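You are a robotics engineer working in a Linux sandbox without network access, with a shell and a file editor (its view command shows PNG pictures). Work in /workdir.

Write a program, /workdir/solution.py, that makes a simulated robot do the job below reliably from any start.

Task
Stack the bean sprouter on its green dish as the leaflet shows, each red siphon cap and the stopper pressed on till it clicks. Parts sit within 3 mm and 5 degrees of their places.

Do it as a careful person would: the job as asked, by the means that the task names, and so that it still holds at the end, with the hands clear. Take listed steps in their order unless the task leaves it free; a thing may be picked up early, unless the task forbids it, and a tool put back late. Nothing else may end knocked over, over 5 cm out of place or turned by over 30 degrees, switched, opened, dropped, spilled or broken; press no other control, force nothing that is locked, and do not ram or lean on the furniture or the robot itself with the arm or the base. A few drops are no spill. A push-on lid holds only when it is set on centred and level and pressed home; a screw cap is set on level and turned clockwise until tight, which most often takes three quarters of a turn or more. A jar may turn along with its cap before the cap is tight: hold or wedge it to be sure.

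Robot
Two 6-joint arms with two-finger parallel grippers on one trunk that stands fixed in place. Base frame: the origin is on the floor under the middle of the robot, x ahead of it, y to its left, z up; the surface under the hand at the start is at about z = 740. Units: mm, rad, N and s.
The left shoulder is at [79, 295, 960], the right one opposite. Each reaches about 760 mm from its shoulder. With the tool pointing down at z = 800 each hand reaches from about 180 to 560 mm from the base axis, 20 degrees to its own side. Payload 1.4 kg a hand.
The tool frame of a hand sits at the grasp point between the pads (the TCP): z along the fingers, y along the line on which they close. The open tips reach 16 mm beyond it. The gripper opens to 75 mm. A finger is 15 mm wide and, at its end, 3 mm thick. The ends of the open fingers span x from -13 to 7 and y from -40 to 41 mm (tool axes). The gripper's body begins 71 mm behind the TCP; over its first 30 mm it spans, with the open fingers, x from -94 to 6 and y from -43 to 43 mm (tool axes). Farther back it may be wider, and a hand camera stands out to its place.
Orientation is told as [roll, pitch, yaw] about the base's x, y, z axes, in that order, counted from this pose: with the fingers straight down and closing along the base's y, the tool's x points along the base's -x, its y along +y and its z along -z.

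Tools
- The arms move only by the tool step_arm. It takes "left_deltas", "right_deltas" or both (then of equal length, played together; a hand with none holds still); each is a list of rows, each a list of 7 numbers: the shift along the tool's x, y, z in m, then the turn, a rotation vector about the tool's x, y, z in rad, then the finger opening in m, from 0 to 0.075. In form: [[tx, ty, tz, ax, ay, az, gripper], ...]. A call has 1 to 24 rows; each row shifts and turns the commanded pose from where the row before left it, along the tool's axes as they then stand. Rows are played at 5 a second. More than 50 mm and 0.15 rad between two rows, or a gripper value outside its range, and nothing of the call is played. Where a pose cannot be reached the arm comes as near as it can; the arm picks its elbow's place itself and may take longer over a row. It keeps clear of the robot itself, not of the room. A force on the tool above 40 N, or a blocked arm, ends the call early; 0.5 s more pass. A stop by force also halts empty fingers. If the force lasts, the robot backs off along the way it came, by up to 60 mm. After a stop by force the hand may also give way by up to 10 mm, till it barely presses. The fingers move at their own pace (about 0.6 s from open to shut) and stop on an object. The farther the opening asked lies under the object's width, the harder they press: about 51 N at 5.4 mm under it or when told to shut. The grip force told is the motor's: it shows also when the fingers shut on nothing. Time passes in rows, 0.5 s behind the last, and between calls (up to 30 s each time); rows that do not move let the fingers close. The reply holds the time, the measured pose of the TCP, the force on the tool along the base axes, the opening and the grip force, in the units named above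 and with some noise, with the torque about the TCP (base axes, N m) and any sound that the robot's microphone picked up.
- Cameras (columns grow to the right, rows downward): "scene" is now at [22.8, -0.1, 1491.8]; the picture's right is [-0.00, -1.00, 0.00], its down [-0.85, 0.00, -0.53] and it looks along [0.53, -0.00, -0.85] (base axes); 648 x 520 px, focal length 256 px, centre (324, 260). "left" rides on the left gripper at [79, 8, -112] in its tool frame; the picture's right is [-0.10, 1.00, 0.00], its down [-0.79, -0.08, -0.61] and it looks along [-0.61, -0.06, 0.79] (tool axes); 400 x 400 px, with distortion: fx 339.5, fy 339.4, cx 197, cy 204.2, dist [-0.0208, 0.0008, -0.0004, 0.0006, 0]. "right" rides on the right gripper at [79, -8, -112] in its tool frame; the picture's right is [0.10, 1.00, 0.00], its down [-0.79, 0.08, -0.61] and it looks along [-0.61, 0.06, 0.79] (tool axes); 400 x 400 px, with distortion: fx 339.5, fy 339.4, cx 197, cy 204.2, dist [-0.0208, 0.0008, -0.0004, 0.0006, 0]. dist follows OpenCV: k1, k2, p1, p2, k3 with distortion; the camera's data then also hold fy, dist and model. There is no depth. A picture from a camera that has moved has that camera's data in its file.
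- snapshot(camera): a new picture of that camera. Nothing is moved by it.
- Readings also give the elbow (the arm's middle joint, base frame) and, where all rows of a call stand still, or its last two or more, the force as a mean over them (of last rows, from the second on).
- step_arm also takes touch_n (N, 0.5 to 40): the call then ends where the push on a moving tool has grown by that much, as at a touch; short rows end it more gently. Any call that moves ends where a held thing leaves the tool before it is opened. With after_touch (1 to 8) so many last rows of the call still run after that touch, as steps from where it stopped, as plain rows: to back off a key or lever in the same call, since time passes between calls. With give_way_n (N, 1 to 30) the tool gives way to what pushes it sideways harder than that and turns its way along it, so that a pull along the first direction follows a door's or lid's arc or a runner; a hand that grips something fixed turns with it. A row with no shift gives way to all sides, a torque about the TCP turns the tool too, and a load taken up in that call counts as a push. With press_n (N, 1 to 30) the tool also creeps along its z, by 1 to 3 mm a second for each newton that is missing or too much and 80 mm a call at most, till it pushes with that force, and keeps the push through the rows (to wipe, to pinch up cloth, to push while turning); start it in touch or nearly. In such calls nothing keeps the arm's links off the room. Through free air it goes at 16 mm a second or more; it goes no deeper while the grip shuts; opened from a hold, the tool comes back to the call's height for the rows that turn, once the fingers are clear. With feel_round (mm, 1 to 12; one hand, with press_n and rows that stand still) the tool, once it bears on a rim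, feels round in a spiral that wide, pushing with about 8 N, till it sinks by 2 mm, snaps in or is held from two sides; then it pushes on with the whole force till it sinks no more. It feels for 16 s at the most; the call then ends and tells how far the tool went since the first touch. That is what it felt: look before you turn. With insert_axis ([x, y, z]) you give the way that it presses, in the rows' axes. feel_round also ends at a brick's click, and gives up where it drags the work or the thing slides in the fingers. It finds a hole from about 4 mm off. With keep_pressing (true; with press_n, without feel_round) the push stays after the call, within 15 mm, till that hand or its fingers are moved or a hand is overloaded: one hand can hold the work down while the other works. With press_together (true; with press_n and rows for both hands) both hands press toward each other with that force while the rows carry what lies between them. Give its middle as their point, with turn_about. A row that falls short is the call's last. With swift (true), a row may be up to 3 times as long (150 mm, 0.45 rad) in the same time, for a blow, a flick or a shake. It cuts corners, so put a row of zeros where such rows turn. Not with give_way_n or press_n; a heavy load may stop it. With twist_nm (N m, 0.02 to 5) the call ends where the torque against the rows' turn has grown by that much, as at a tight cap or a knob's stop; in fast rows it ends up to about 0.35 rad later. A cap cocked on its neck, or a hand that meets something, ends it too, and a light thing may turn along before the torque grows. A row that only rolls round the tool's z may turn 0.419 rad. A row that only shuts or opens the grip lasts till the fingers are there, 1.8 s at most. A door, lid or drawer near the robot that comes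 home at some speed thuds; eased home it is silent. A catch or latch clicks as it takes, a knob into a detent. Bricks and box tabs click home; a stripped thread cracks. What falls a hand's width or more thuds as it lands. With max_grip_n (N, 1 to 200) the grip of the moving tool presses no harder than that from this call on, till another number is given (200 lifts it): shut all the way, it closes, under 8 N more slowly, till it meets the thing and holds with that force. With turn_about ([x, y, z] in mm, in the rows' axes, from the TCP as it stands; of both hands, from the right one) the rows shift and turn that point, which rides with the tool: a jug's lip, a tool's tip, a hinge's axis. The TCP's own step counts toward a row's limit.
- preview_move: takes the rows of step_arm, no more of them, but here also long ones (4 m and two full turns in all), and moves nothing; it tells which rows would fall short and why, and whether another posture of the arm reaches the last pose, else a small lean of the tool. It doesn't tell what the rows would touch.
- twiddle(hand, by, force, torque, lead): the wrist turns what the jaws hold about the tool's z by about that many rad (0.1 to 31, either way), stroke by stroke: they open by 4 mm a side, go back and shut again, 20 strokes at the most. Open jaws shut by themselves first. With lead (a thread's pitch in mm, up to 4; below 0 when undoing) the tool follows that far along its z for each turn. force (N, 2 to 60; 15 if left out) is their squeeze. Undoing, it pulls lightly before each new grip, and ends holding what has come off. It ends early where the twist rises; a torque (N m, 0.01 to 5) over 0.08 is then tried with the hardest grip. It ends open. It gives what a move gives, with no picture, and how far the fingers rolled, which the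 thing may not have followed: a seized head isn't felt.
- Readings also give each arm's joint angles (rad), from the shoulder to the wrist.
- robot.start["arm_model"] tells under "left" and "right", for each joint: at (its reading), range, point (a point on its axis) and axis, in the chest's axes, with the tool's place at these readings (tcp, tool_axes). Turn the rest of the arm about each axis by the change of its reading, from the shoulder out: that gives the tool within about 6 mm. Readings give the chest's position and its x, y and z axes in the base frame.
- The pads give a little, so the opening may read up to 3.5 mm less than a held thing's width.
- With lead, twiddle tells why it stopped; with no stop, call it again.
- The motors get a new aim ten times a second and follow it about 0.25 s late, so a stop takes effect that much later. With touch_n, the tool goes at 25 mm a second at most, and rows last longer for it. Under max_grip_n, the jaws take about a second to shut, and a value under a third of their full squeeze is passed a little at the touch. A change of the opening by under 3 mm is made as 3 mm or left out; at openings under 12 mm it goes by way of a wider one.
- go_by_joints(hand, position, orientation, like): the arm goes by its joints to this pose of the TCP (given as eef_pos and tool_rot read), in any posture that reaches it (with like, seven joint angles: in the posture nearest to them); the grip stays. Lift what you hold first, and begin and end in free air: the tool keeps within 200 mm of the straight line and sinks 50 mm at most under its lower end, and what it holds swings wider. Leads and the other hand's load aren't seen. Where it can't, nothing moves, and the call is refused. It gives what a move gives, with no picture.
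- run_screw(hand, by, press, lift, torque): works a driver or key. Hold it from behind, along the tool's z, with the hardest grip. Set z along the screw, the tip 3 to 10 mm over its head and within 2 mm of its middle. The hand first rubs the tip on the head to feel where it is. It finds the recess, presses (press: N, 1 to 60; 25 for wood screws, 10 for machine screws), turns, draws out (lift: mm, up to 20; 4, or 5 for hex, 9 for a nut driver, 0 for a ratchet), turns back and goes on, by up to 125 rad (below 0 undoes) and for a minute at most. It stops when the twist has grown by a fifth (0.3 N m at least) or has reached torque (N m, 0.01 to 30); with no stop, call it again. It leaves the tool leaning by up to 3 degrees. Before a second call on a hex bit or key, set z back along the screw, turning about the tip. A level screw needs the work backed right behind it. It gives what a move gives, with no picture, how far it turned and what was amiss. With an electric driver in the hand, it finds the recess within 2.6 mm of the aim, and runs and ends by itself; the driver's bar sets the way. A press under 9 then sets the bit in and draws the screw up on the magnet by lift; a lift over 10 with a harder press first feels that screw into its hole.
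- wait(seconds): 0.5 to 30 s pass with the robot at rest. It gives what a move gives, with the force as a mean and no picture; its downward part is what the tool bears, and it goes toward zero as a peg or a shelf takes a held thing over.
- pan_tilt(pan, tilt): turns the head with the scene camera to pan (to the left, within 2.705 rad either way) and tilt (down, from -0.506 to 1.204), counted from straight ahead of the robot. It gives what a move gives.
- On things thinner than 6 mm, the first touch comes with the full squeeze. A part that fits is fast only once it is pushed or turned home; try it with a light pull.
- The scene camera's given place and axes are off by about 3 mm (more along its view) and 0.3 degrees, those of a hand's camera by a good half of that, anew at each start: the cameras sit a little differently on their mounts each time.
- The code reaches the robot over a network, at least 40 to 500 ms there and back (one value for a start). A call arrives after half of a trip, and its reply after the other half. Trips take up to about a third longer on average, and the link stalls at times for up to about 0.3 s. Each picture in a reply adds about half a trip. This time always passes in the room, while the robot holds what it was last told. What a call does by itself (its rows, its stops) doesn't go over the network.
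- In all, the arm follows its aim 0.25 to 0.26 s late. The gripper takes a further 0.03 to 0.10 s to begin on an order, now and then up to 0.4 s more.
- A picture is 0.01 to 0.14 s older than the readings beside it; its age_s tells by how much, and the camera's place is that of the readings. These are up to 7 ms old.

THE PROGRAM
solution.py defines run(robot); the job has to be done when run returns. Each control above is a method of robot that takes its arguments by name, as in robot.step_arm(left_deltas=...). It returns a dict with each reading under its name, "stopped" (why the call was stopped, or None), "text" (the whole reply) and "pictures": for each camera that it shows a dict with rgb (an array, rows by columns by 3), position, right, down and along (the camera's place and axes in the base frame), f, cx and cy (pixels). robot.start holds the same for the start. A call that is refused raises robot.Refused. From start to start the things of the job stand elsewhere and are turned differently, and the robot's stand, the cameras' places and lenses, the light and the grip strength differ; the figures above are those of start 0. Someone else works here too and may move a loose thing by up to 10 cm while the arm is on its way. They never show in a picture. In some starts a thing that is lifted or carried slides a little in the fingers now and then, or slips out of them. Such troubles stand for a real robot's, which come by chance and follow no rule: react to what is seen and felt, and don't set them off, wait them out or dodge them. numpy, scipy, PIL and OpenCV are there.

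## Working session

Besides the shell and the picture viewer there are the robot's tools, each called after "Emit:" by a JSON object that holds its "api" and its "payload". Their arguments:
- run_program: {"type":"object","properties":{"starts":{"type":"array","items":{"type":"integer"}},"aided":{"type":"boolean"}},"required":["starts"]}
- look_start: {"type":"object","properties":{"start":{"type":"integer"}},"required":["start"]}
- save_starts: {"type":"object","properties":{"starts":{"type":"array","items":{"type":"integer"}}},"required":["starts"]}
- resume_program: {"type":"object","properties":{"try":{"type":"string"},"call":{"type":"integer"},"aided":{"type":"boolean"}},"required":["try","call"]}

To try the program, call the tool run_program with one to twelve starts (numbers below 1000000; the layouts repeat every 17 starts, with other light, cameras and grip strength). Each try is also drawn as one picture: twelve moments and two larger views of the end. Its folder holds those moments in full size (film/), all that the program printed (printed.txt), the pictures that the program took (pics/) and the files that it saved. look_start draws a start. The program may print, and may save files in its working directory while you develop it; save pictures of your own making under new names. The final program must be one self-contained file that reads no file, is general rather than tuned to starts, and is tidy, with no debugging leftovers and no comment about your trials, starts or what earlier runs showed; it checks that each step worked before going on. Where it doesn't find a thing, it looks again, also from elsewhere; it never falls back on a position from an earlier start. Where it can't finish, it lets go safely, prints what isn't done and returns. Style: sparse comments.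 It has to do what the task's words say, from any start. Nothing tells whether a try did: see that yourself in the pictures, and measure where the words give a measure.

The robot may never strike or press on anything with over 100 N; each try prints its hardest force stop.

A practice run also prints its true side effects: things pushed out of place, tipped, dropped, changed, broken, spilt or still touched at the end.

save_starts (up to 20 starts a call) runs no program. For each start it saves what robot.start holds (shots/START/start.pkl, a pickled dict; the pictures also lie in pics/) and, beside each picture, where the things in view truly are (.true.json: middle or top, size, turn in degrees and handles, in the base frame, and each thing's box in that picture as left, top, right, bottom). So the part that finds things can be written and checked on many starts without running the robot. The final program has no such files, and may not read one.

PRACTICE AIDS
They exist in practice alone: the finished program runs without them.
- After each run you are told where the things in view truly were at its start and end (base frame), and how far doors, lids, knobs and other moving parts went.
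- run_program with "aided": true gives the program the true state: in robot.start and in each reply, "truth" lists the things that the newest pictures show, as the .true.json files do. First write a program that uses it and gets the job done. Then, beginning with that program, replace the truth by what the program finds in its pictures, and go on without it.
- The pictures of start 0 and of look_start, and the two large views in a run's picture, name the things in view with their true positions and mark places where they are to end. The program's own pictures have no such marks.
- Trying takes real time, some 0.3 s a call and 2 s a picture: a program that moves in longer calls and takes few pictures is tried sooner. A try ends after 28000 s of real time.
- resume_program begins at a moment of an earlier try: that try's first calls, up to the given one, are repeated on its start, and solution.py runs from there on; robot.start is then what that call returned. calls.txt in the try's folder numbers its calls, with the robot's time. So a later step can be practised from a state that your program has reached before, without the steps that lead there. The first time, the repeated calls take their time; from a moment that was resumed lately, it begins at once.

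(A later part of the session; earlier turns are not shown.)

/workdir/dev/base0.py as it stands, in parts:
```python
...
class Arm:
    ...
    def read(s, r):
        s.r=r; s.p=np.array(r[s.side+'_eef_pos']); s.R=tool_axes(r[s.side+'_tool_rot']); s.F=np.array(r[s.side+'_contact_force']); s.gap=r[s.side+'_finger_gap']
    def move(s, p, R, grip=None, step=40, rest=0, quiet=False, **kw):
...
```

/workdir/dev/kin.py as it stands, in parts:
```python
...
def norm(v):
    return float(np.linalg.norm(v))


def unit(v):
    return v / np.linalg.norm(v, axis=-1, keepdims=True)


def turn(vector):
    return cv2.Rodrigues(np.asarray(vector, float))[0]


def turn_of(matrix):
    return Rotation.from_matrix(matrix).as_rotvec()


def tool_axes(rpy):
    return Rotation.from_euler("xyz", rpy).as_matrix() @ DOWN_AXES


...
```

View /workdir/m0.png

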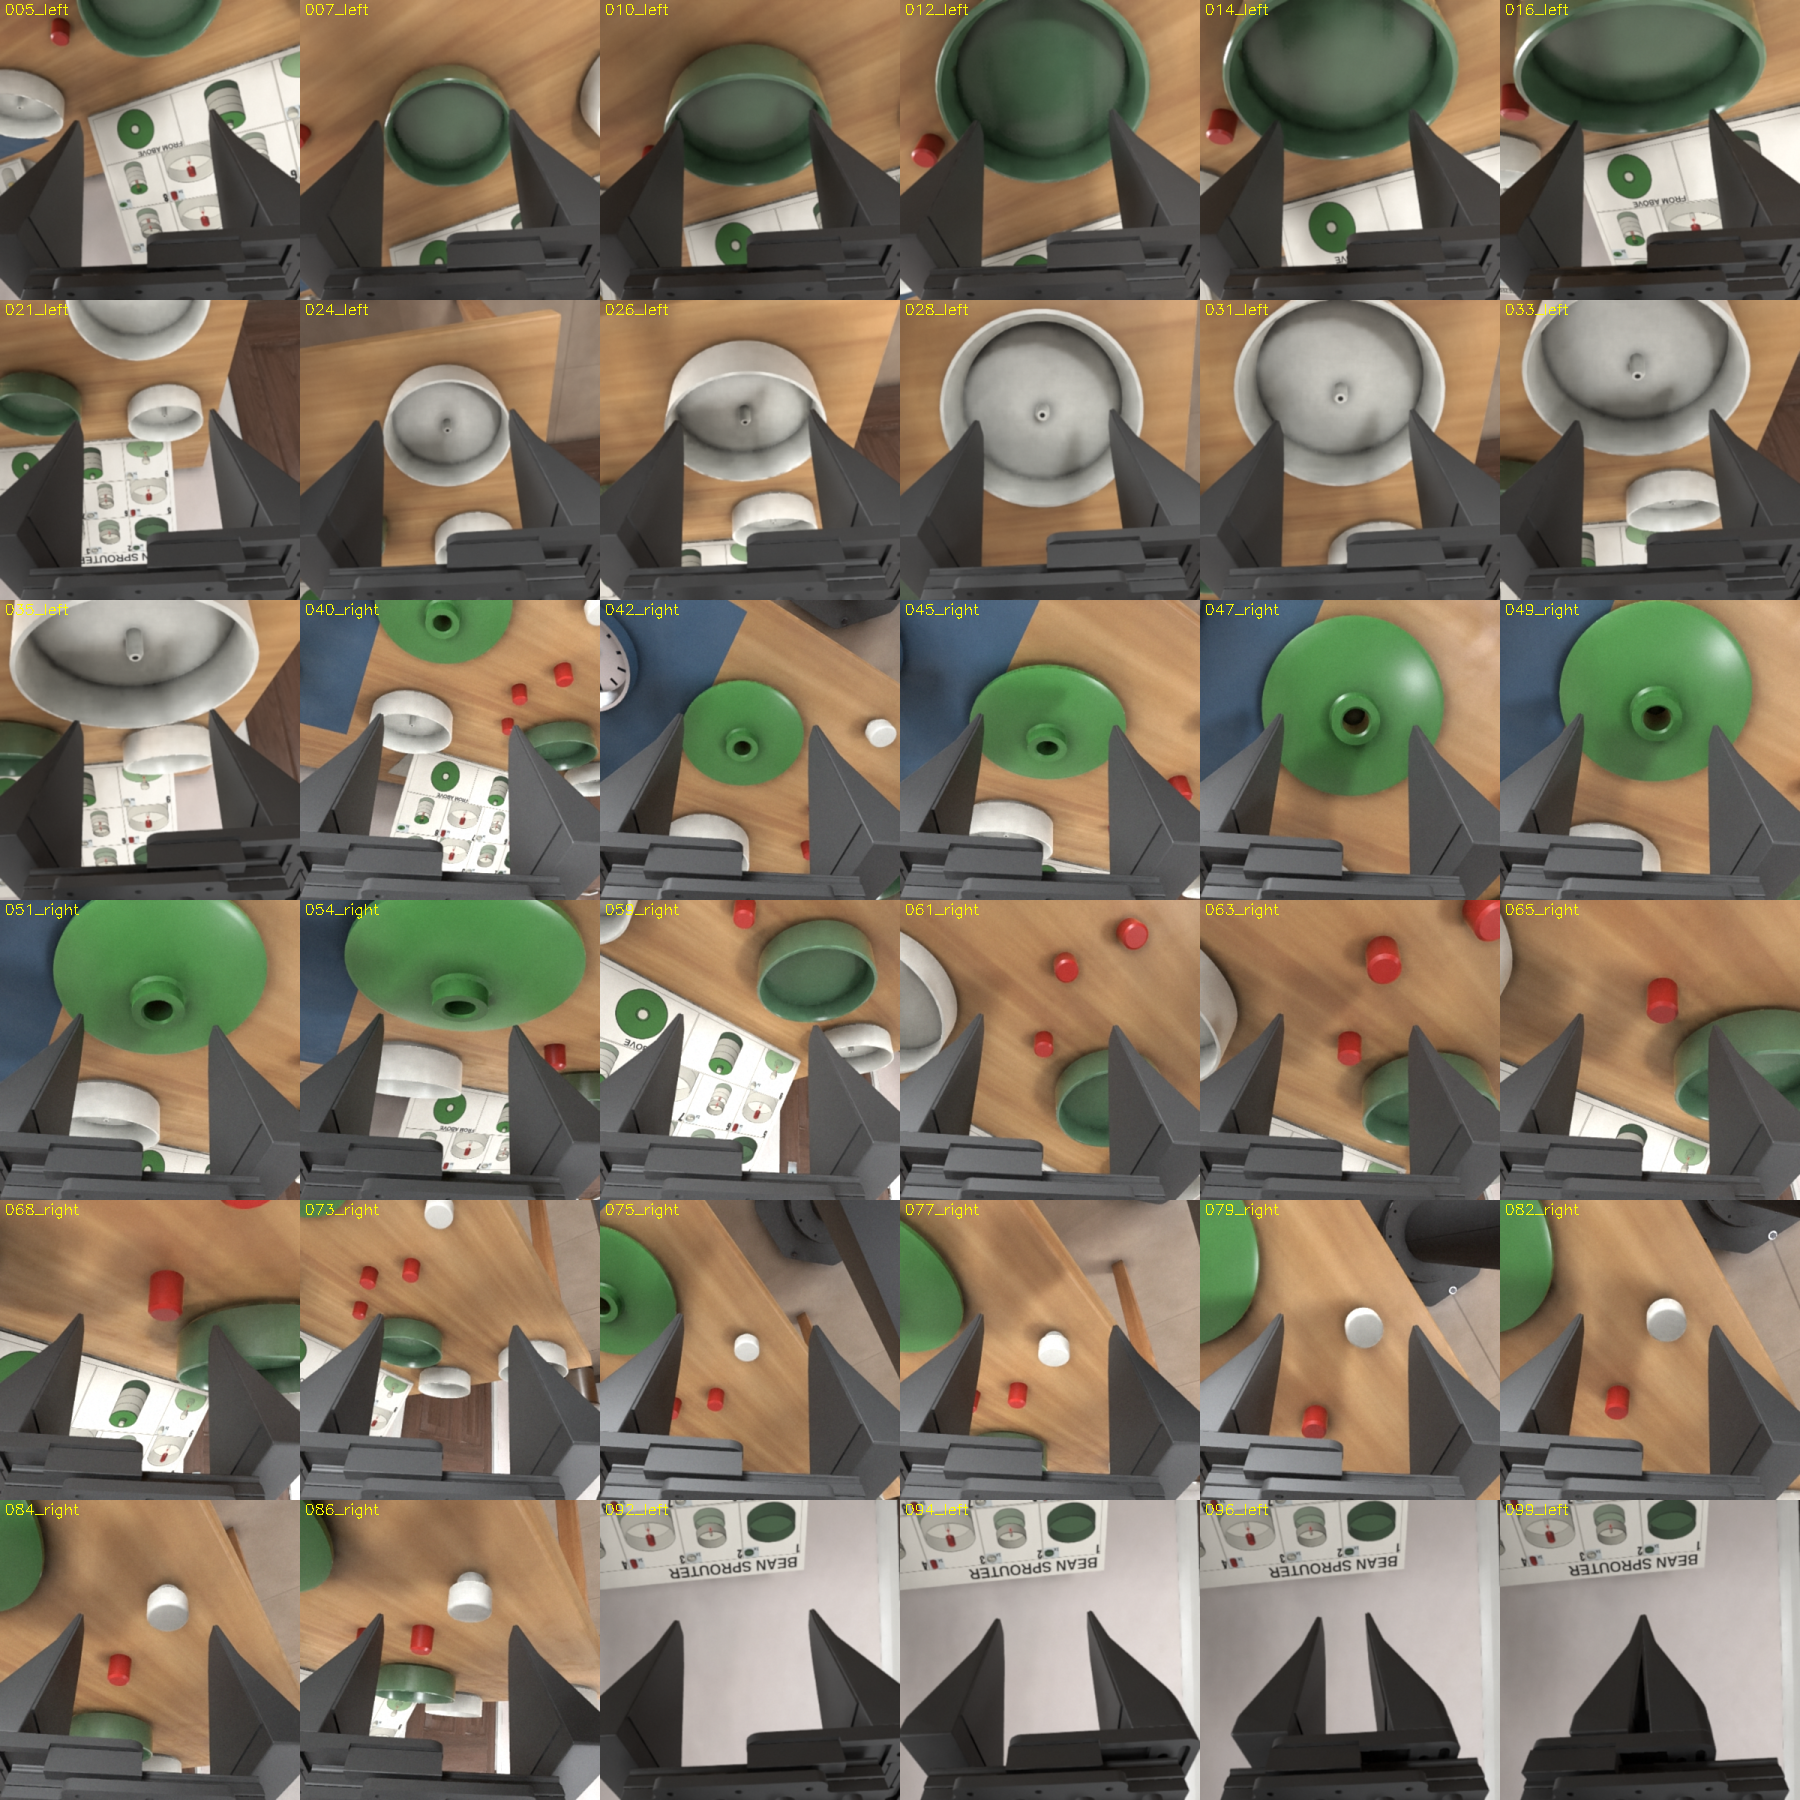

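View /workdir/runs/004_start13/film.png

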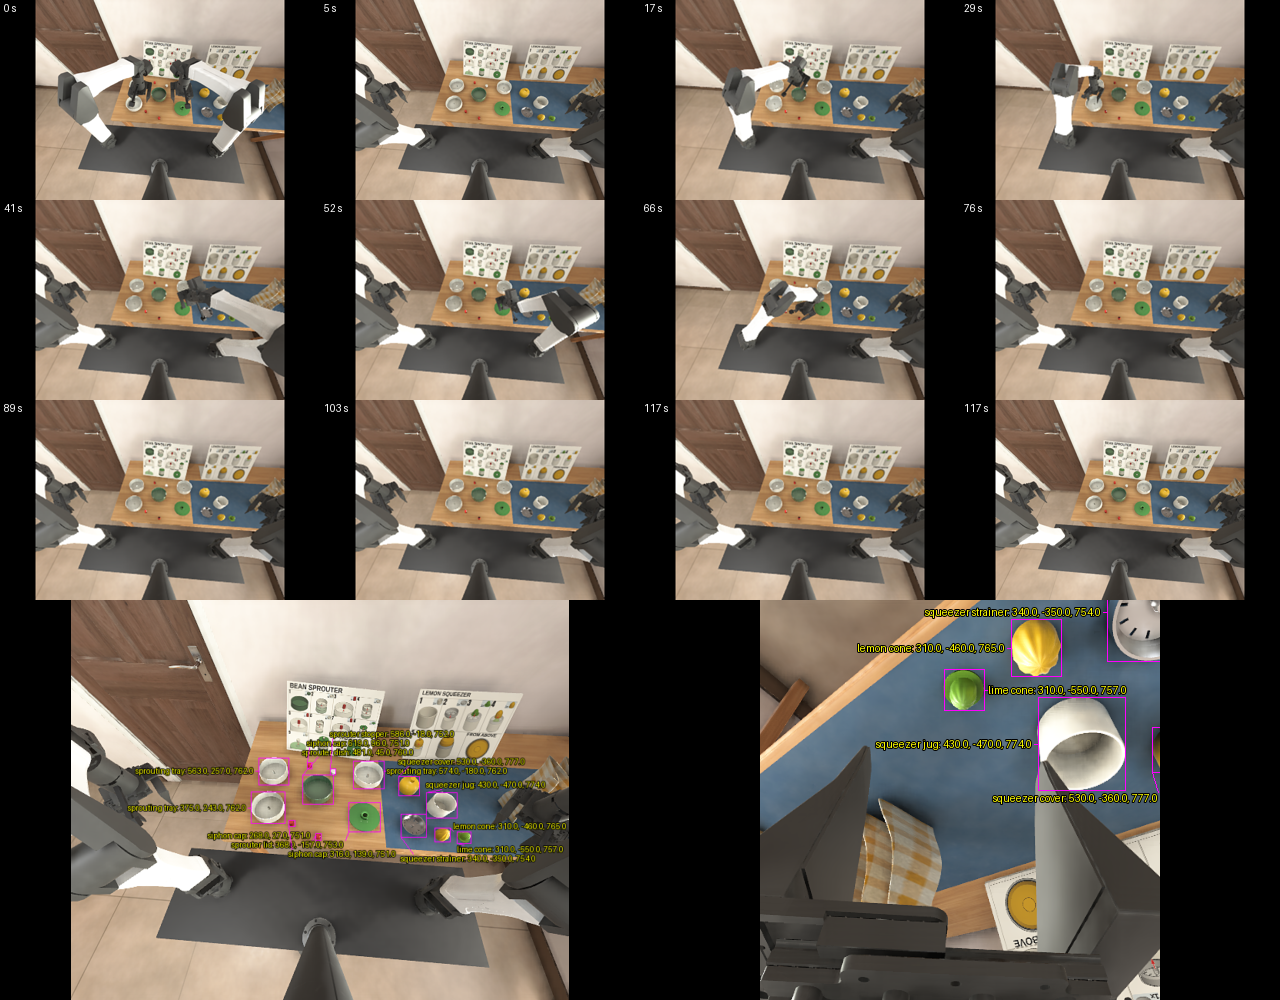

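```bash
cd /workdir/runs/004_start9/pics; python3 - <<'E'
import cv2,numpy as np
def c(f,x,y,r): 
    im=cv2.imread(f+'.png'); im=cv2.copyMakeBorder(im,100,100,100,100,0)
    return cv2.resize(im[100+y-r:100+y+r,100+x-r:100+x+r],(500,500),interpolation=cv2.INTER_CUBIC)[::-1,::-1]
a=[c('035_left',180,60,50),c('031_left',187,125,40),c('026_left',190,140,125),c('054_right',210,135,60),c('049_right',208,150,60),c('068_right',220,125,50),c('086_right',225,130,50),c('010_left',190,150,125),c('096_left',190,220,125)]
cv2.imwrite('/workdir/m0.png',np.vstack([np.hstack(a[i:i+3]) for i in (0,3,6)]))
E
```

```text
(no output)
```

View /workdir/m0.png

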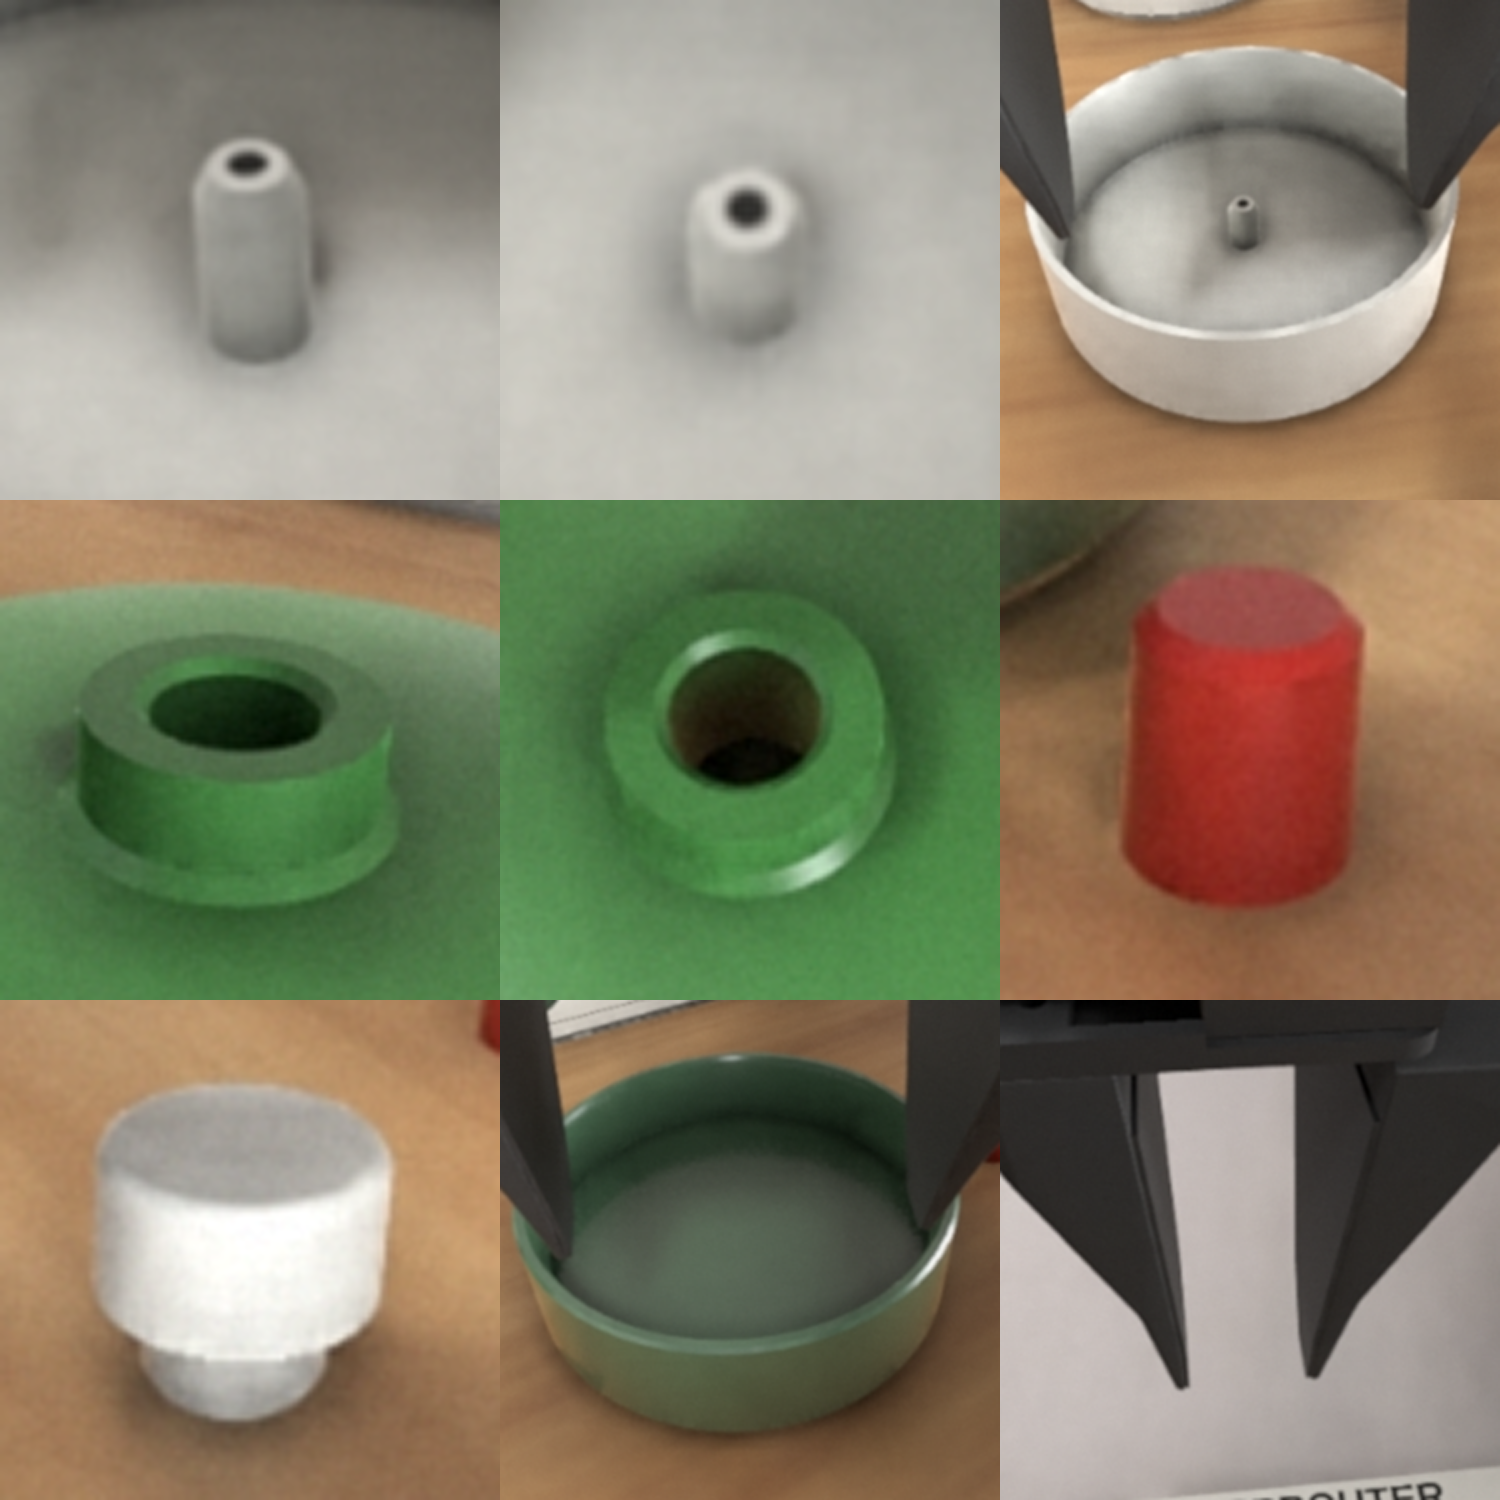

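```bash
cd /workdir/dev && cat > t3.py <<'E'
from kin import *
import pickle
np.set_printoptions(suppress=True, precision=2, linewidth=200)
# finger silhouettes / camera mounts across starts
ims={'left':[],'right':[]}
for i in range(17):
    s=pickle.load(open(f'../shots/{i}/start.pkl','rb'))
    for side in ims:
        p=s['pictures'][side]; R=tool_axes(s[side+'_tool_rot'])
        if side=='left' or i<3: print(i,side,R.T@(p['position']-s[side+'_eef_pos']),R.T@p['along'],p['f'],p['fy'],p['cx'],p['cy'],p['dist']*100,p['rgb'].shape, s['pictures']['scene'].get('dist'))
        ims[side].append(cv2.resize(p['rgb'][...,::-1],(300,300),interpolation=cv2.INTER_AREA))
a=ims['left']+[ims['right'][1]]
cv2.imwrite('../m0.png',np.vstack([np.hstack(a[i:i+6]) for i in (0,6,12)]))
E
python3 t3.py
```

```text
0 left [  79.59    8.28 -113.89] [-0.61 -0.06  0.79] 339.5 339.4 197.0 204.2 [-2.08  0.08 -0.04  0.06  0.  ] (400, 400, 3) None
0 right [  80.89   -8.46 -112.34] [-0.61  0.06  0.79] 339.5 339.4 197.0 204.2 [-2.08  0.08 -0.04  0.06  0.  ] (400, 400, 3) None
1 left [  78.6     8.96 -113.63] [-0.61 -0.06  0.79] 339.5 339.4 197.0 204.2 [-2.08  0.08 -0.04  0.06  0.  ] (400, 400, 3) None
1 right [  80.11   -6.68 -112.13] [-0.61  0.06  0.79] 339.5 339.4 197.0 204.2 [-2.08  0.08 -0.04  0.06  0.  ] (400, 400, 3) None
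2 left [  79.92    7.19 -113.59] [-0.61 -0.06  0.79] 339.5 339.4 197.0 204.2 [-2.08  0.08 -0.04  0.06  0.  ] (400, 400, 3) None
2 right [  78.58   -8.83 -112.47] [-0.61  0.06  0.79] 339.5 339.4 197.0 204.2 [-2.08  0.08 -0.04  0.06  0.  ] (400, 400, 3) None
3 left [  78.32    7.37 -113.64] [-0.61 -0.06  0.79] 339.5 339.4 197.0 204.2 [-2.08  0.08 -0.04  0.06  0.  ] (400, 400, 3) None
4 left [  77.81    8.03 -113.76] [-0.61 -0.06  0.79] 339.5 339.4 197.0 204.2 [-2.08  0.08 -0.04  0.06  0.  ] (400, 400, 3) None
5 left [  77.97    8.46 -113.98] [-0.61 -0.06  0.79] 339.5 339.4 197.0 204.2 [-2.08  0.08 -0.04  0.06  0.  ] (400, 400, 3) None
6 left [  79.27    6.72 -113.6 ] [-0.61 -0.06  0.79] 339.5 339.4 197.0 204.2 [-2.08  0.08 -0.04  0.06  0.  ] (400, 400, 3) None
7 left [  80.17    7.43 -113.78] [-0.61 -0.06  0.79] 339.5 339.4 197.0 204.2 [-2.08  0.08 -0.04  0.06  0.  ] (400, 400, 3) None
8 left [  79.92    8.44 -113.66] [-0.61 -0.06  0.79] 339.5 339.4 197.0 204.2 [-2.08  0.08 -0.04  0.06  0.  ] (400, 400, 3) None
9 left [  79.34    8.82 -113.84] [-0.61 -0.06  0.79] 339.5 339.4 197.0 204.2 [-2.08  0.08 -0.04  0.06  0.  ] (400, 400, 3) None
10 left [  79.17    6.83 -113.65] [-0.61 -0.06  0.79] 339.5 339.4 197.0 204.2 [-2.08  0.08 -0.04  0.06  0.  ] (400, 400, 3) None
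11 left [  78.92    6.8  -113.54] [-0.61 -0.06  0.79] 339.5 339.4 197.0 204.2 [-2.08  0.08 -0.04  0.06  0.  ] (400, 400, 3) None
12 left [  79.72    8.44 -113.86] [-0.61 -0.06  0.79] 339.5 339.4 197.0 204.2 [-2.08  0.08 -0.04  0.06  0.  ] (400, 400, 3) None
13 left [  78.02    8.28 -113.54] [-0.61 -0.06  0.79] 339.5 339.4 197.0 204.2 [-2.08  0.08 -0.04  0.06  0.  ] (400, 400, 3) None
14 left [  79.98    7.07 -113.55] [-0.61 -0.06  0.79] 339.5 339.4 197.0 204.2 [-2.08  0.08 -0.04  0.06  0.  ] (400, 400, 3) None
15 left [  78.07    8.   -113.2 ] [-0.61 -0.06  0.79] 339.5 339.4 197.0 204.2 [-2.08  0.08 -0.04  0.06  0.  ] (400, 400, 3) None
16 left [  79.35    6.81 -113.98] [-0.61 -0.06  0.79] 339.5 339.4 197.0 204.2 [-2.08  0.08 -0.04  0.06  0.  ] (400, 400, 3) None
```

View /workdir/m0.png

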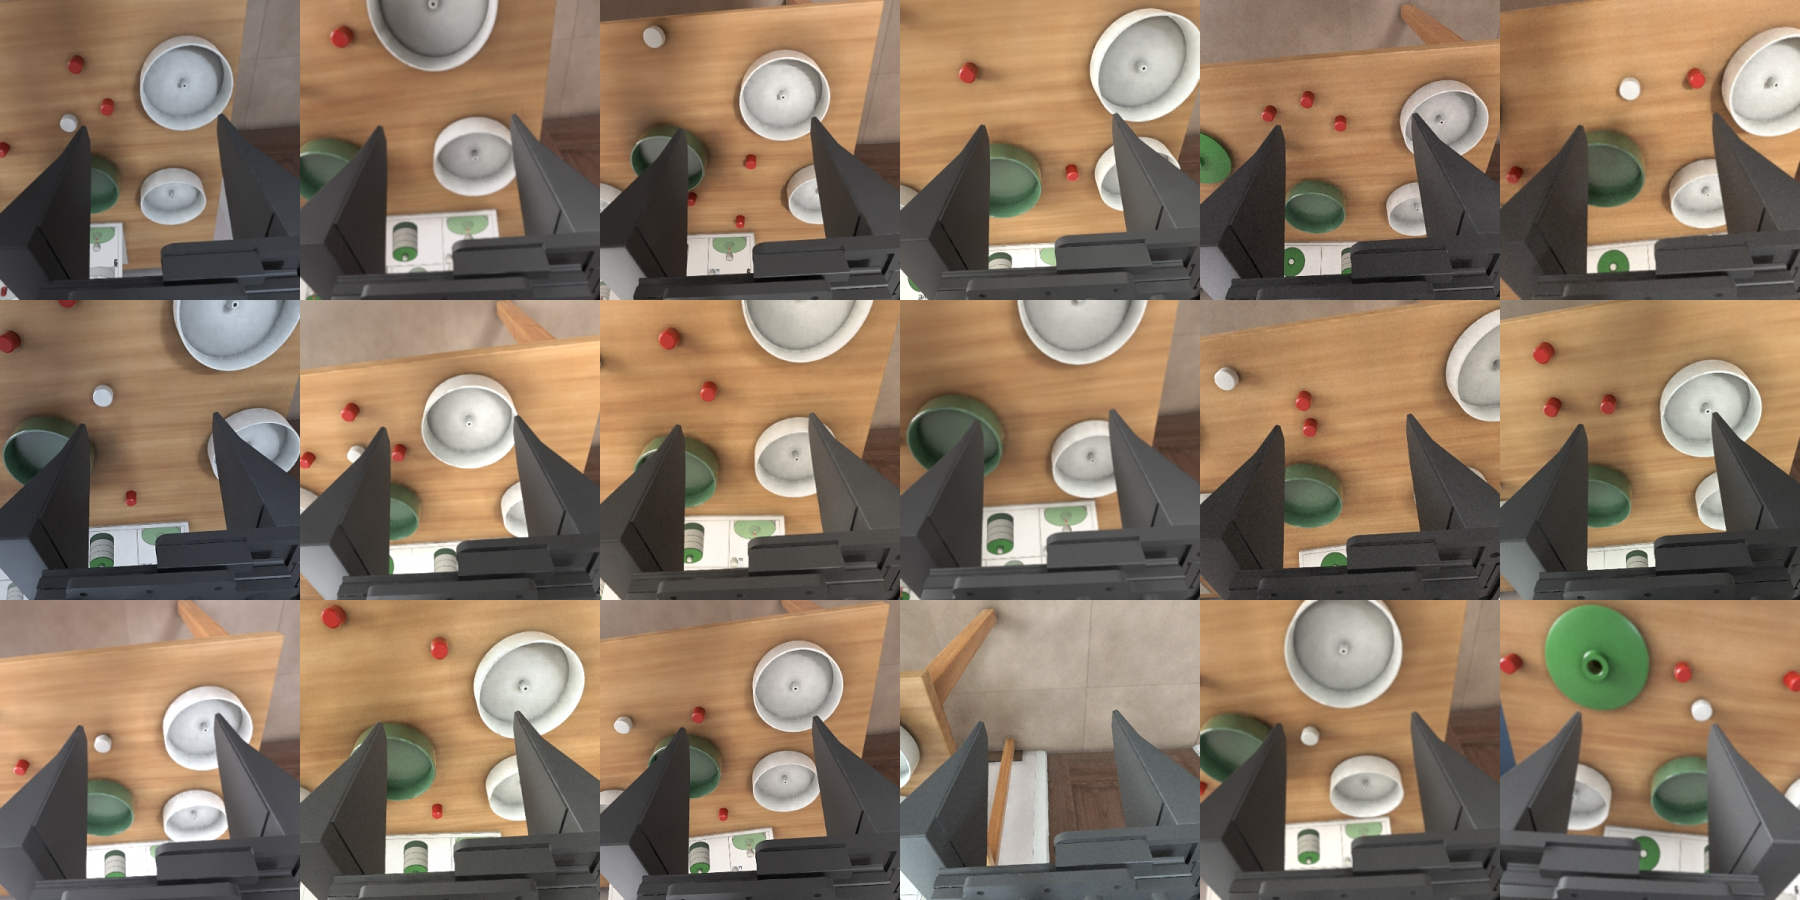

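```bash
cd /workdir/dev && cat > vis0.py <<'E'
from kin import *

class Shape:
    def __init__(self, section, rings, sides):
        self.rings, self.sides = rings, sides
        self.section=np.array(section,float)
        self.height = max(z for _, z in section)
        self.radius = max(r for r, _ in section)
        solid = np.zeros((5 * 50, 5 * 70), np.uint8)
        cv2.fillPoly(solid, [np.int32(np.round(5 * np.array(section))) + [0, 5]], 1)
        self.solid = cv2.erode(solid, np.ones((3, 3))) > 0

    def outline(self, foot, axis, eye, spacing):
        toward = eye - foot - axis * (axis @ (eye - foot))
        u = unit(toward); v = np.cross(axis, u)
        points, tangents, ids = [], [], []
        for k,(r, z) in enumerate(self.rings):
            a = np.linspace(0, 2 * np.pi, max(12, int(2 * np.pi * r / spacing)), endpoint=False)[:, None]
            points.append(foot + z * axis + r * (np.cos(a) * u + np.sin(a) * v))
            tangents.append(np.cos(a) * v - np.sin(a) * u); ids.append(np.full(len(a),k))
        for k,(r, z0, z1) in enumerate(self.sides):
            if norm(toward) > r:
                z = np.linspace(z0, z1, max(3, int((z1 - z0) / spacing)))[:, None]
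                c = r / norm(toward)
                for sign in (-1, 1):
                    points.append(foot + z * axis + r * (c * u + sign * np.sqrt(1 - c * c) * v))
                    tangents.append(np.tile(sign * axis, (len(z), 1))); ids.append(np.full(len(z),100+k))
        return np.vstack(points), np.vstack(tangents), np.concatenate(ids)

    def hides(self, foot, axis, eye, points):
        rays = unit(eye - points)
        t = np.r_[np.arange(0.5, 100, 0.8)]
        p = points[:, None] - foot + rays[:, None] * t[None, :, None]
        z = p @ axis
        r = np.sqrt(np.maximum((p * p).sum(-1) - z * z, 0))
        return self.solid[np.clip(np.int32(5 * z + 5.5), 0, 249), np.clip(np.int32(5 * r + 0.5), 0, 349)].any(1)

class View:
    def __init__(self, pic):
        self.rgb = np.asarray(pic["rgb"])
        self.eye = np.array(pic["position"], float)
        self.axes = turn(turn_of(np.array([pic["right"], pic["down"], pic["along"]]).T))
        self.focal = np.array([pic["f"], pic.get("fy", pic["f"])])
        self.centre = np.array([pic["cx"], pic["cy"]])
        self.dist = np.array(pic.get("dist", np.zeros(5)))
        r,g,b = cv2.GaussianBlur(self.rgb.astype(np.float32), (0, 0), 0.8).transpose(2,0,1)
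        self.tones = np.dstack([(r + g + b) / 3, 1.5*(r - g), 1.5*((r + g) / 2 - b)]).astype(np.float32)
        self.free = np.ones(self.rgb.shape[:2], bool)
    def project(self, points):
        c = (points - self.eye) @ self.axes
        x, y = c[..., 0] / np.maximum(c[..., 2], 1), c[..., 1] / np.maximum(c[..., 2], 1)
        k1, k2, p1, p2, _ = self.dist
        rr = np.minimum(x * x + y * y, 2)
        k = 1 + k1 * rr + k2 * rr * rr
        return np.stack([x * k + 2 * p1 * x * y + p2 * (rr + 2 * x * x), y * k + p1 * (rr + 2 * y * y) + 2 * p2 * x * y], -1) * self.focal + self.centre
    def rays(self, pixels):
        xy = (np.array(pixels, float).reshape(-1, 1, 2) - self.centre) / self.focal
        xy = cv2.undistortPoints(xy, np.eye(3), self.dist).reshape(-1, 2)
        return unit(np.c_[xy, np.ones(len(xy))] @ self.axes.T)
    def sample(self, image, pixels):
        return cv2.remap(image, pixels.astype(np.float32), None, cv2.INTER_LINEAR, borderMode=cv2.BORDER_REPLICATE)
    def shows(self, px):
        h, w = self.free.shape
        i = np.int32(np.round(np.clip(px, 0, [w - 1, h - 1])))
        return (px > 3).all(-1) & (px < [w - 4, h - 4]).all(-1) & self.free[i[..., 1], i[..., 0]]
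E
cat > t4.py <<'E'
from vis0 import *
import pickle
np.set_printoptions(suppress=True, precision=2, linewidth=200)
out=[]
for run,side in (('004_start13','left'),('004_start13','right')):
    L=[e for e in pickle.load(open(f'../runs/{run}/log.pkl','rb')) if e['kind']=='snap' and e['tag']=='gap' and e['side']==side]
    for e in (L[0],L[2]):
        im=cv2.resize((255*(e['pic']['rgb'][...,::-1]/255)**0.6).astype(np.uint8)[130:],None,fx=2.4,fy=2.4,interpolation=cv2.INTER_CUBIC)
        v=View(e['pic'])
        for s in (-1,1):
            for q in ([0,0,0],[7,0,16],[-8,0,16],[-13,0,16],[0,0,16],[0,0,-20],[6,0,-71]):
                u=v.project(e['p']+e['R']@(np.array(q)+[0,s*e['gap']/2,0]))
                cv2.circle(im,(int((u[0]+.5)*2.4),int((u[1]-129.5)*2.4)),2,(0,0,255) if q[0]==0 else (0,255,0),-1)
        out.append(im)
cv2.imwrite('../m0.png',np.vstack([np.hstack(out[:2]),np.hstack(out[2:])]))
E
python3 t4.py
```

```text
(no output)
```

View /workdir/m0.png

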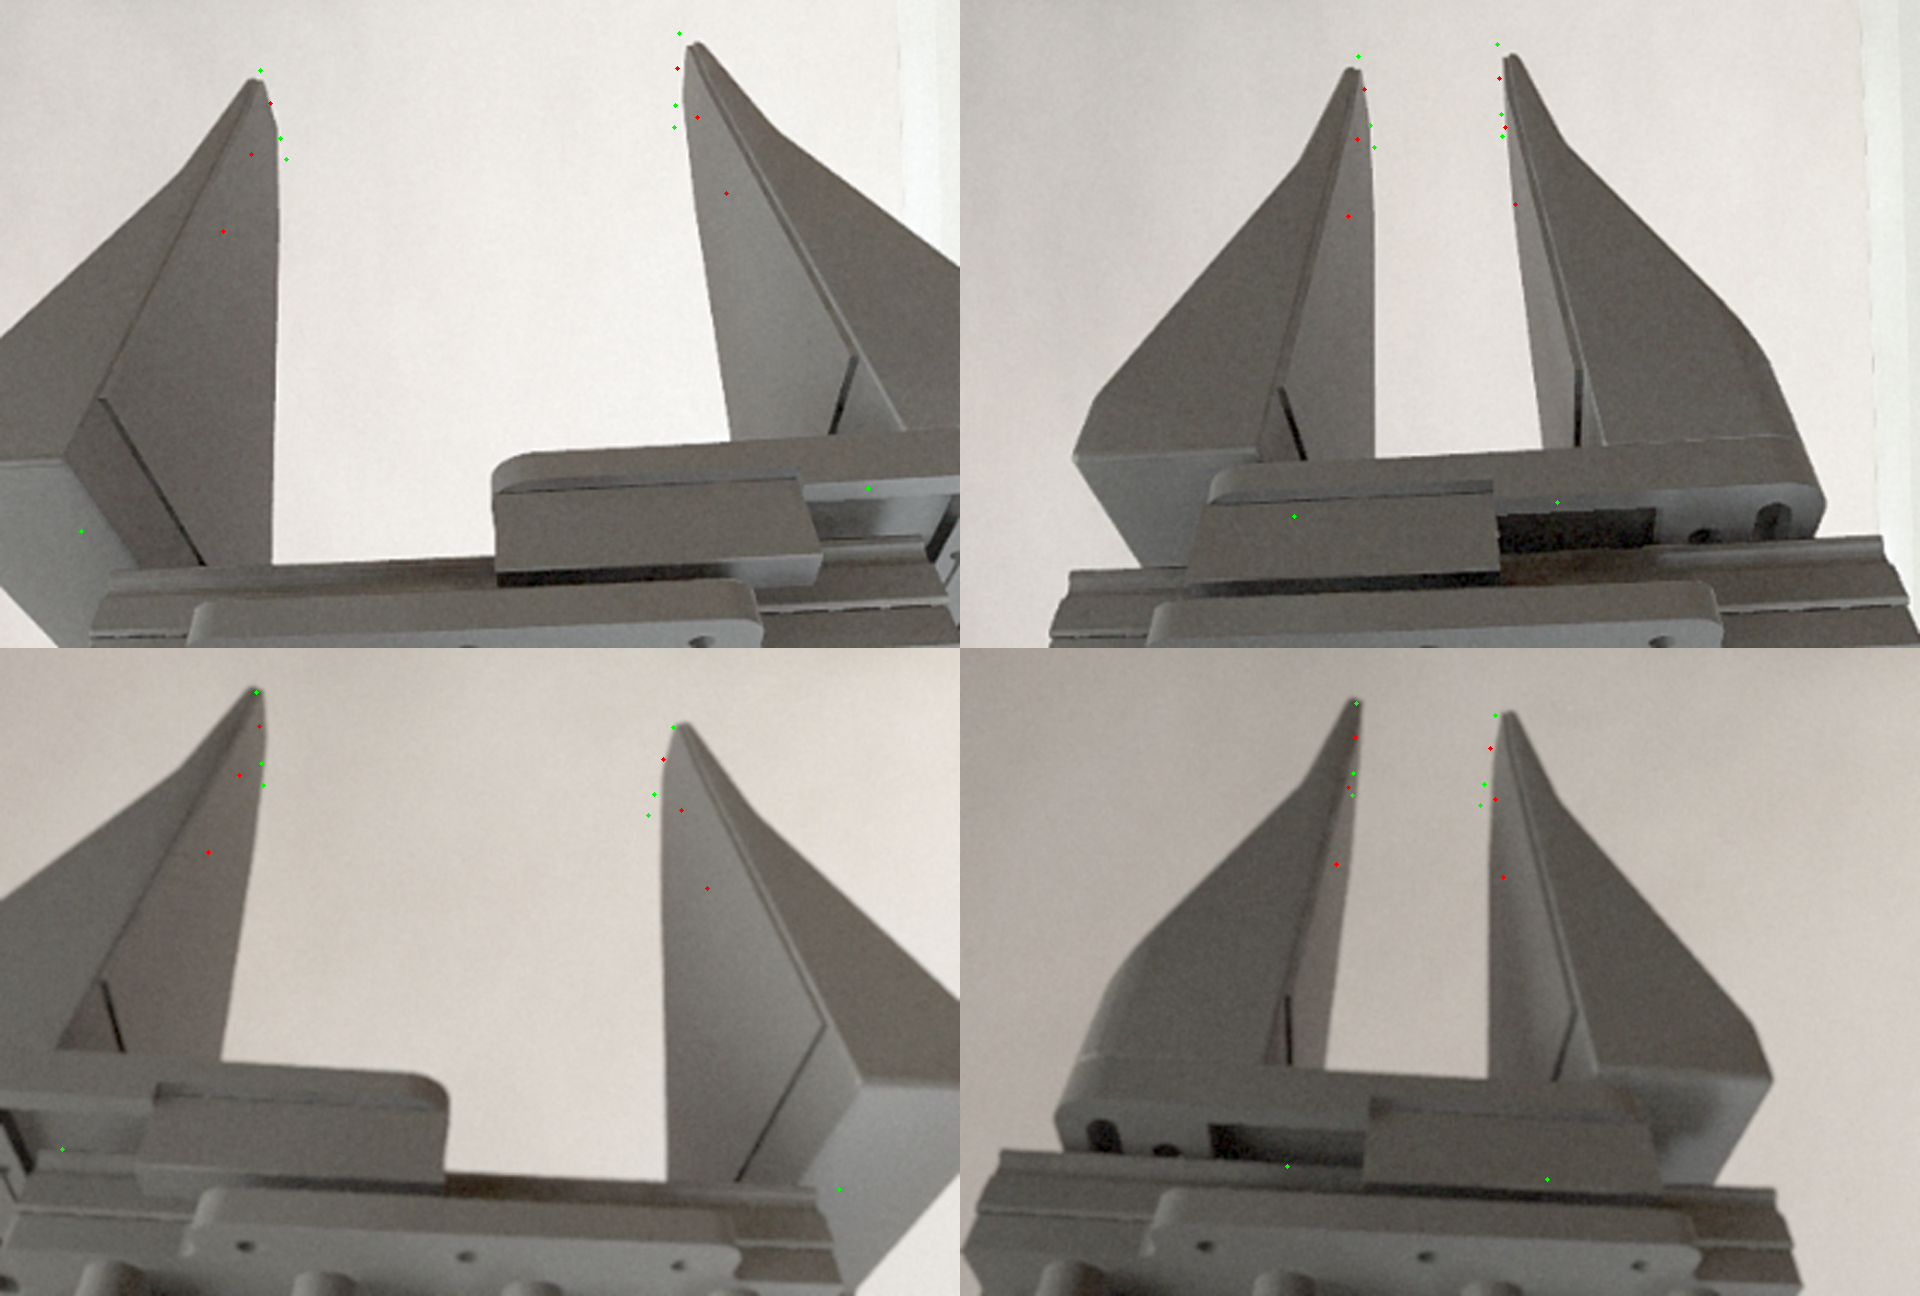

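```bash
cd /workdir/dev && cat > t5.py <<'E'
from vis0 import *
import pickle
from scipy.optimize import least_squares
np.set_printoptions(suppress=True, precision=2, linewidth=200)
D=[]
for k,run in enumerate(('004_start13','004_start9')):
    for e in pickle.load(open(f'../runs/{run}/log.pkl','rb')):
        if e['kind']=='snap' and e['tag']=='gap' and e['gap']>10: D.append((View(e['pic']),e['p'],e['R'],e['gap'],(int(run[9:]),e['side'])))
for i in range(17):
    s=pickle.load(open(f'../shots/{i}/start.pkl','rb'))
    for side in ('left','right'):
        D.append((View(s['pictures'][side]),np.array(s[side+'_eef_pos']),tool_axes(s[side+'_tool_rot']),s[side+'_finger_gap'],(i,side)))
keys=sorted({d[4] for d in D})
# triangulate the first guess
def tri(a,b):
    A=[];B=[]
    for d,u in ((D[0],a),(D[2],b)):
        v,p,R,g,_=d; ray=R.T@v.rays([u[0]/2.4-.5,u[1]/2.4+129.5])[0]; o=R.T@(v.eye-p)+[0,g/2,0]
        M=np.eye(3)-np.outer(ray,ray); A.append(M);B.append(M@o)
    return np.linalg.lstsq(np.vstack(A),np.concatenate(B),rcond=None)[0]*[1,-1,1]
for a,b in (((250,80),(388,68)),((261,80),(400,69)),((185,163),(341,158)),((102,398),(321,388)),((64,460),(298,450)),((277,128),(409,118))): print(tri(a,b))
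F=np.array([[-60,0,-60],[-8,0,15],[6,0,15],[6,2.3,15],[5,9,-9],[2,28,-52.]])
def pts(F,g):
    P=[];T=[]
    for s in(-1,1):
        Q=(F+[0,g/2,0])*[1,s,1]
        for (a,b),n,(t0,t1) in zip(zip(Q,Q[1:]),(14,5,1,8,14),((.25,.95),(.2,.8),(.5,.5),(.15,.85),(.08,.85))):
            for t in np.linspace(t0,t1,n): P.append(a+(b-a)*t);T.append(unit(b-a))
    return np.array(P),np.array(T)
off=np.zeros((len(keys),3))
for reach in (14,8,4,3):
    obs=[]
    for v,p,R,g,k in D:
        P,T=pts(F,g); W=p+(P+off[keys.index(k)])@R.T; u=v.project(W); t=unit(v.project(W+T@R.T)-u); n=t[:,::-1]*[1,-1]
        s=np.arange(-reach,reach+.01,.25); pr=v.sample(v.tones,u[:,None]+n[:,None]*s[None,:,None]); gr=np.linalg.norm(pr[:,4:]-pr[:,:-4],axis=2)
        j=gr.argmax(1); ok=v.shows(u)&(gr.max(1)>8)&(u[:,1]<295); obs.append((u+n*s[2:-2][j][:,None],n,ok))
    F0=F.copy()
    def res(x):
        F=x[:18].reshape(6,3); off=x[18:].reshape(-1,3); r=[off.ravel()/1.0*.3,(F-F0).ravel()/10,F[:3,1]*10]
        for (v,p,R,g,k),(u,n,ok) in zip(D,obs):
            P,_=pts(F,g); r.append((((v.project(p+(P+off[keys.index(k)])@R.T)-u)*n).sum(1))[ok])
        return np.concatenate(r)
    o=least_squares(res,np.r_[F.ravel(),off.ravel()],loss='cauchy',f_scale=reach/6,max_nfev=8)
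    F=o.x[:18].reshape(6,3); off=o.x[18:].reshape(-1,3); print(np.median(np.abs(o.fun)))
print(F)
for k,o in zip(keys,off):
    d=[d for d in D if d[4]==k][0]; print(k,o,d[2].T@(d[0].eye-d[1])-o)
E
time python3 t5.py
```

```text
[ 5.92  1.93 14.53]
[ 6.02 -0.29 13.8 ]
[ 4.63  7.63 -9.09]
[  6.19   3.56 -55.44]
[  6.34   4.76 -63.37]
[-5.21 -0.17 15.01]
0.4967143023981526
0.2946207774324686
0.26012991217183795
0.253632914172109
[[-65.71   2.24 -55.84]
 [ -7.91  -0.04  14.93]
 [  6.6    0.47  16.86]
 [  5.64   3.24  11.97]
 [  5.92   7.29 -12.22]
 [  6.71  24.41 -55.24]]
(0, 'left') [ 1.4   2.97 -3.64] [  78.19    5.31 -110.26]
(0, 'right') [ 2.27 -1.69 -0.4 ] [  78.62   -6.77 -111.94]
(1, 'left') [-1.11  0.31 -0.98] [  79.71    8.65 -112.65]
(1, 'right') [ 2.31  0.39 -0.42] [  77.81   -7.06 -111.72]
(2, 'left') [-1.7  -1.07 -0.54] [  81.62    8.26 -113.04]
(2, 'right') [ 2.92 -0.67 -4.58] [  75.67   -8.16 -107.89]
(3, 'left') [-1.82  0.11  0.78] [  80.14    7.25 -114.42]
(3, 'right') [-1.35  3.58 -0.35] [  79.19  -10.46 -112.  ]
(4, 'left') [ 0.18 -0.52 -3.09] [  77.63    8.56 -110.67]
(4, 'right') [-3.11  0.69  3.14] [  82.     -6.59 -115.49]
(5, 'left') [-0.73  0.68 -1.23] [  78.7     7.78 -112.75]
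(5, 'right') [-1.24  1.87  2.51] [  80.73   -7.86 -114.55]
(6, 'left') [-0.23 -0.52  1.07] [  79.5     7.24 -114.67]
(6, 'right') [-0.88 -2.04 -0.8 ] [  78.95   -6.69 -111.99]
(7, 'left') [-0.6   0.51 -0.96] [  80.77    6.92 -112.82]
(7, 'right') [-1.98 -1.65  2.37] [  81.33   -7.01 -114.48]
(8, 'left') [ 0.75 -1.1  -0.03] [  79.17    9.54 -113.64]
(8, 'right') [0.21 0.92 2.21] [  79.76   -9.2  -114.55]
(9, 'left') [ 1.5  -1.36 -0.58] [  76.36    9.96 -113.  ]
(9, 'right') [ 0.98  1.14 -0.36] [  78.93   -8.02 -112.59]
(10, 'left') [-1.11 -3.83  1.14] [  80.28   10.65 -114.79]
(10, 'right') [-0.55  1.09 -0.09] [  78.48   -9.76 -112.19]
(11, 'left') [-0.16 -1.19  0.19] [  79.08    7.99 -113.72]
(11, 'right') [-0.05 -0.95  2.64] [  77.93   -6.86 -114.85]
(12, 'left') [ 1.8   1.18 -3.84] [  77.92    7.26 -110.02]
(12, 'right') [ 0.89 -0.19  1.66] [  79.27   -8.56 -113.89]
(13, 'left') [ 0.74  0.45 -1.49] [  76.48    7.63 -110.91]
(13, 'right') [1.39 1.06 2.94] [  78.01   -7.04 -115.21]
(14, 'left') [-1.3  -0.42 -0.06] [  81.29    7.49 -113.49]
(14, 'right') [-1.15 -0.88  2.63] [  80.08   -8.49 -115.2 ]
(15, 'left') [0.36 0.42 1.42] [  77.72    7.58 -114.62]
(15, 'right') [0.44 0.97 1.45] [  78.68   -7.51 -113.93]
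(16, 'left') [ 1.44 -1.9  -1.12] [  77.91    8.71 -112.86]
(16, 'right') [ 0.57 -0.77 -0.58] [  76.85   -8.02 -111.97]
real	1m46.725s
user	1m49.328s
sys	0m0.451s
```

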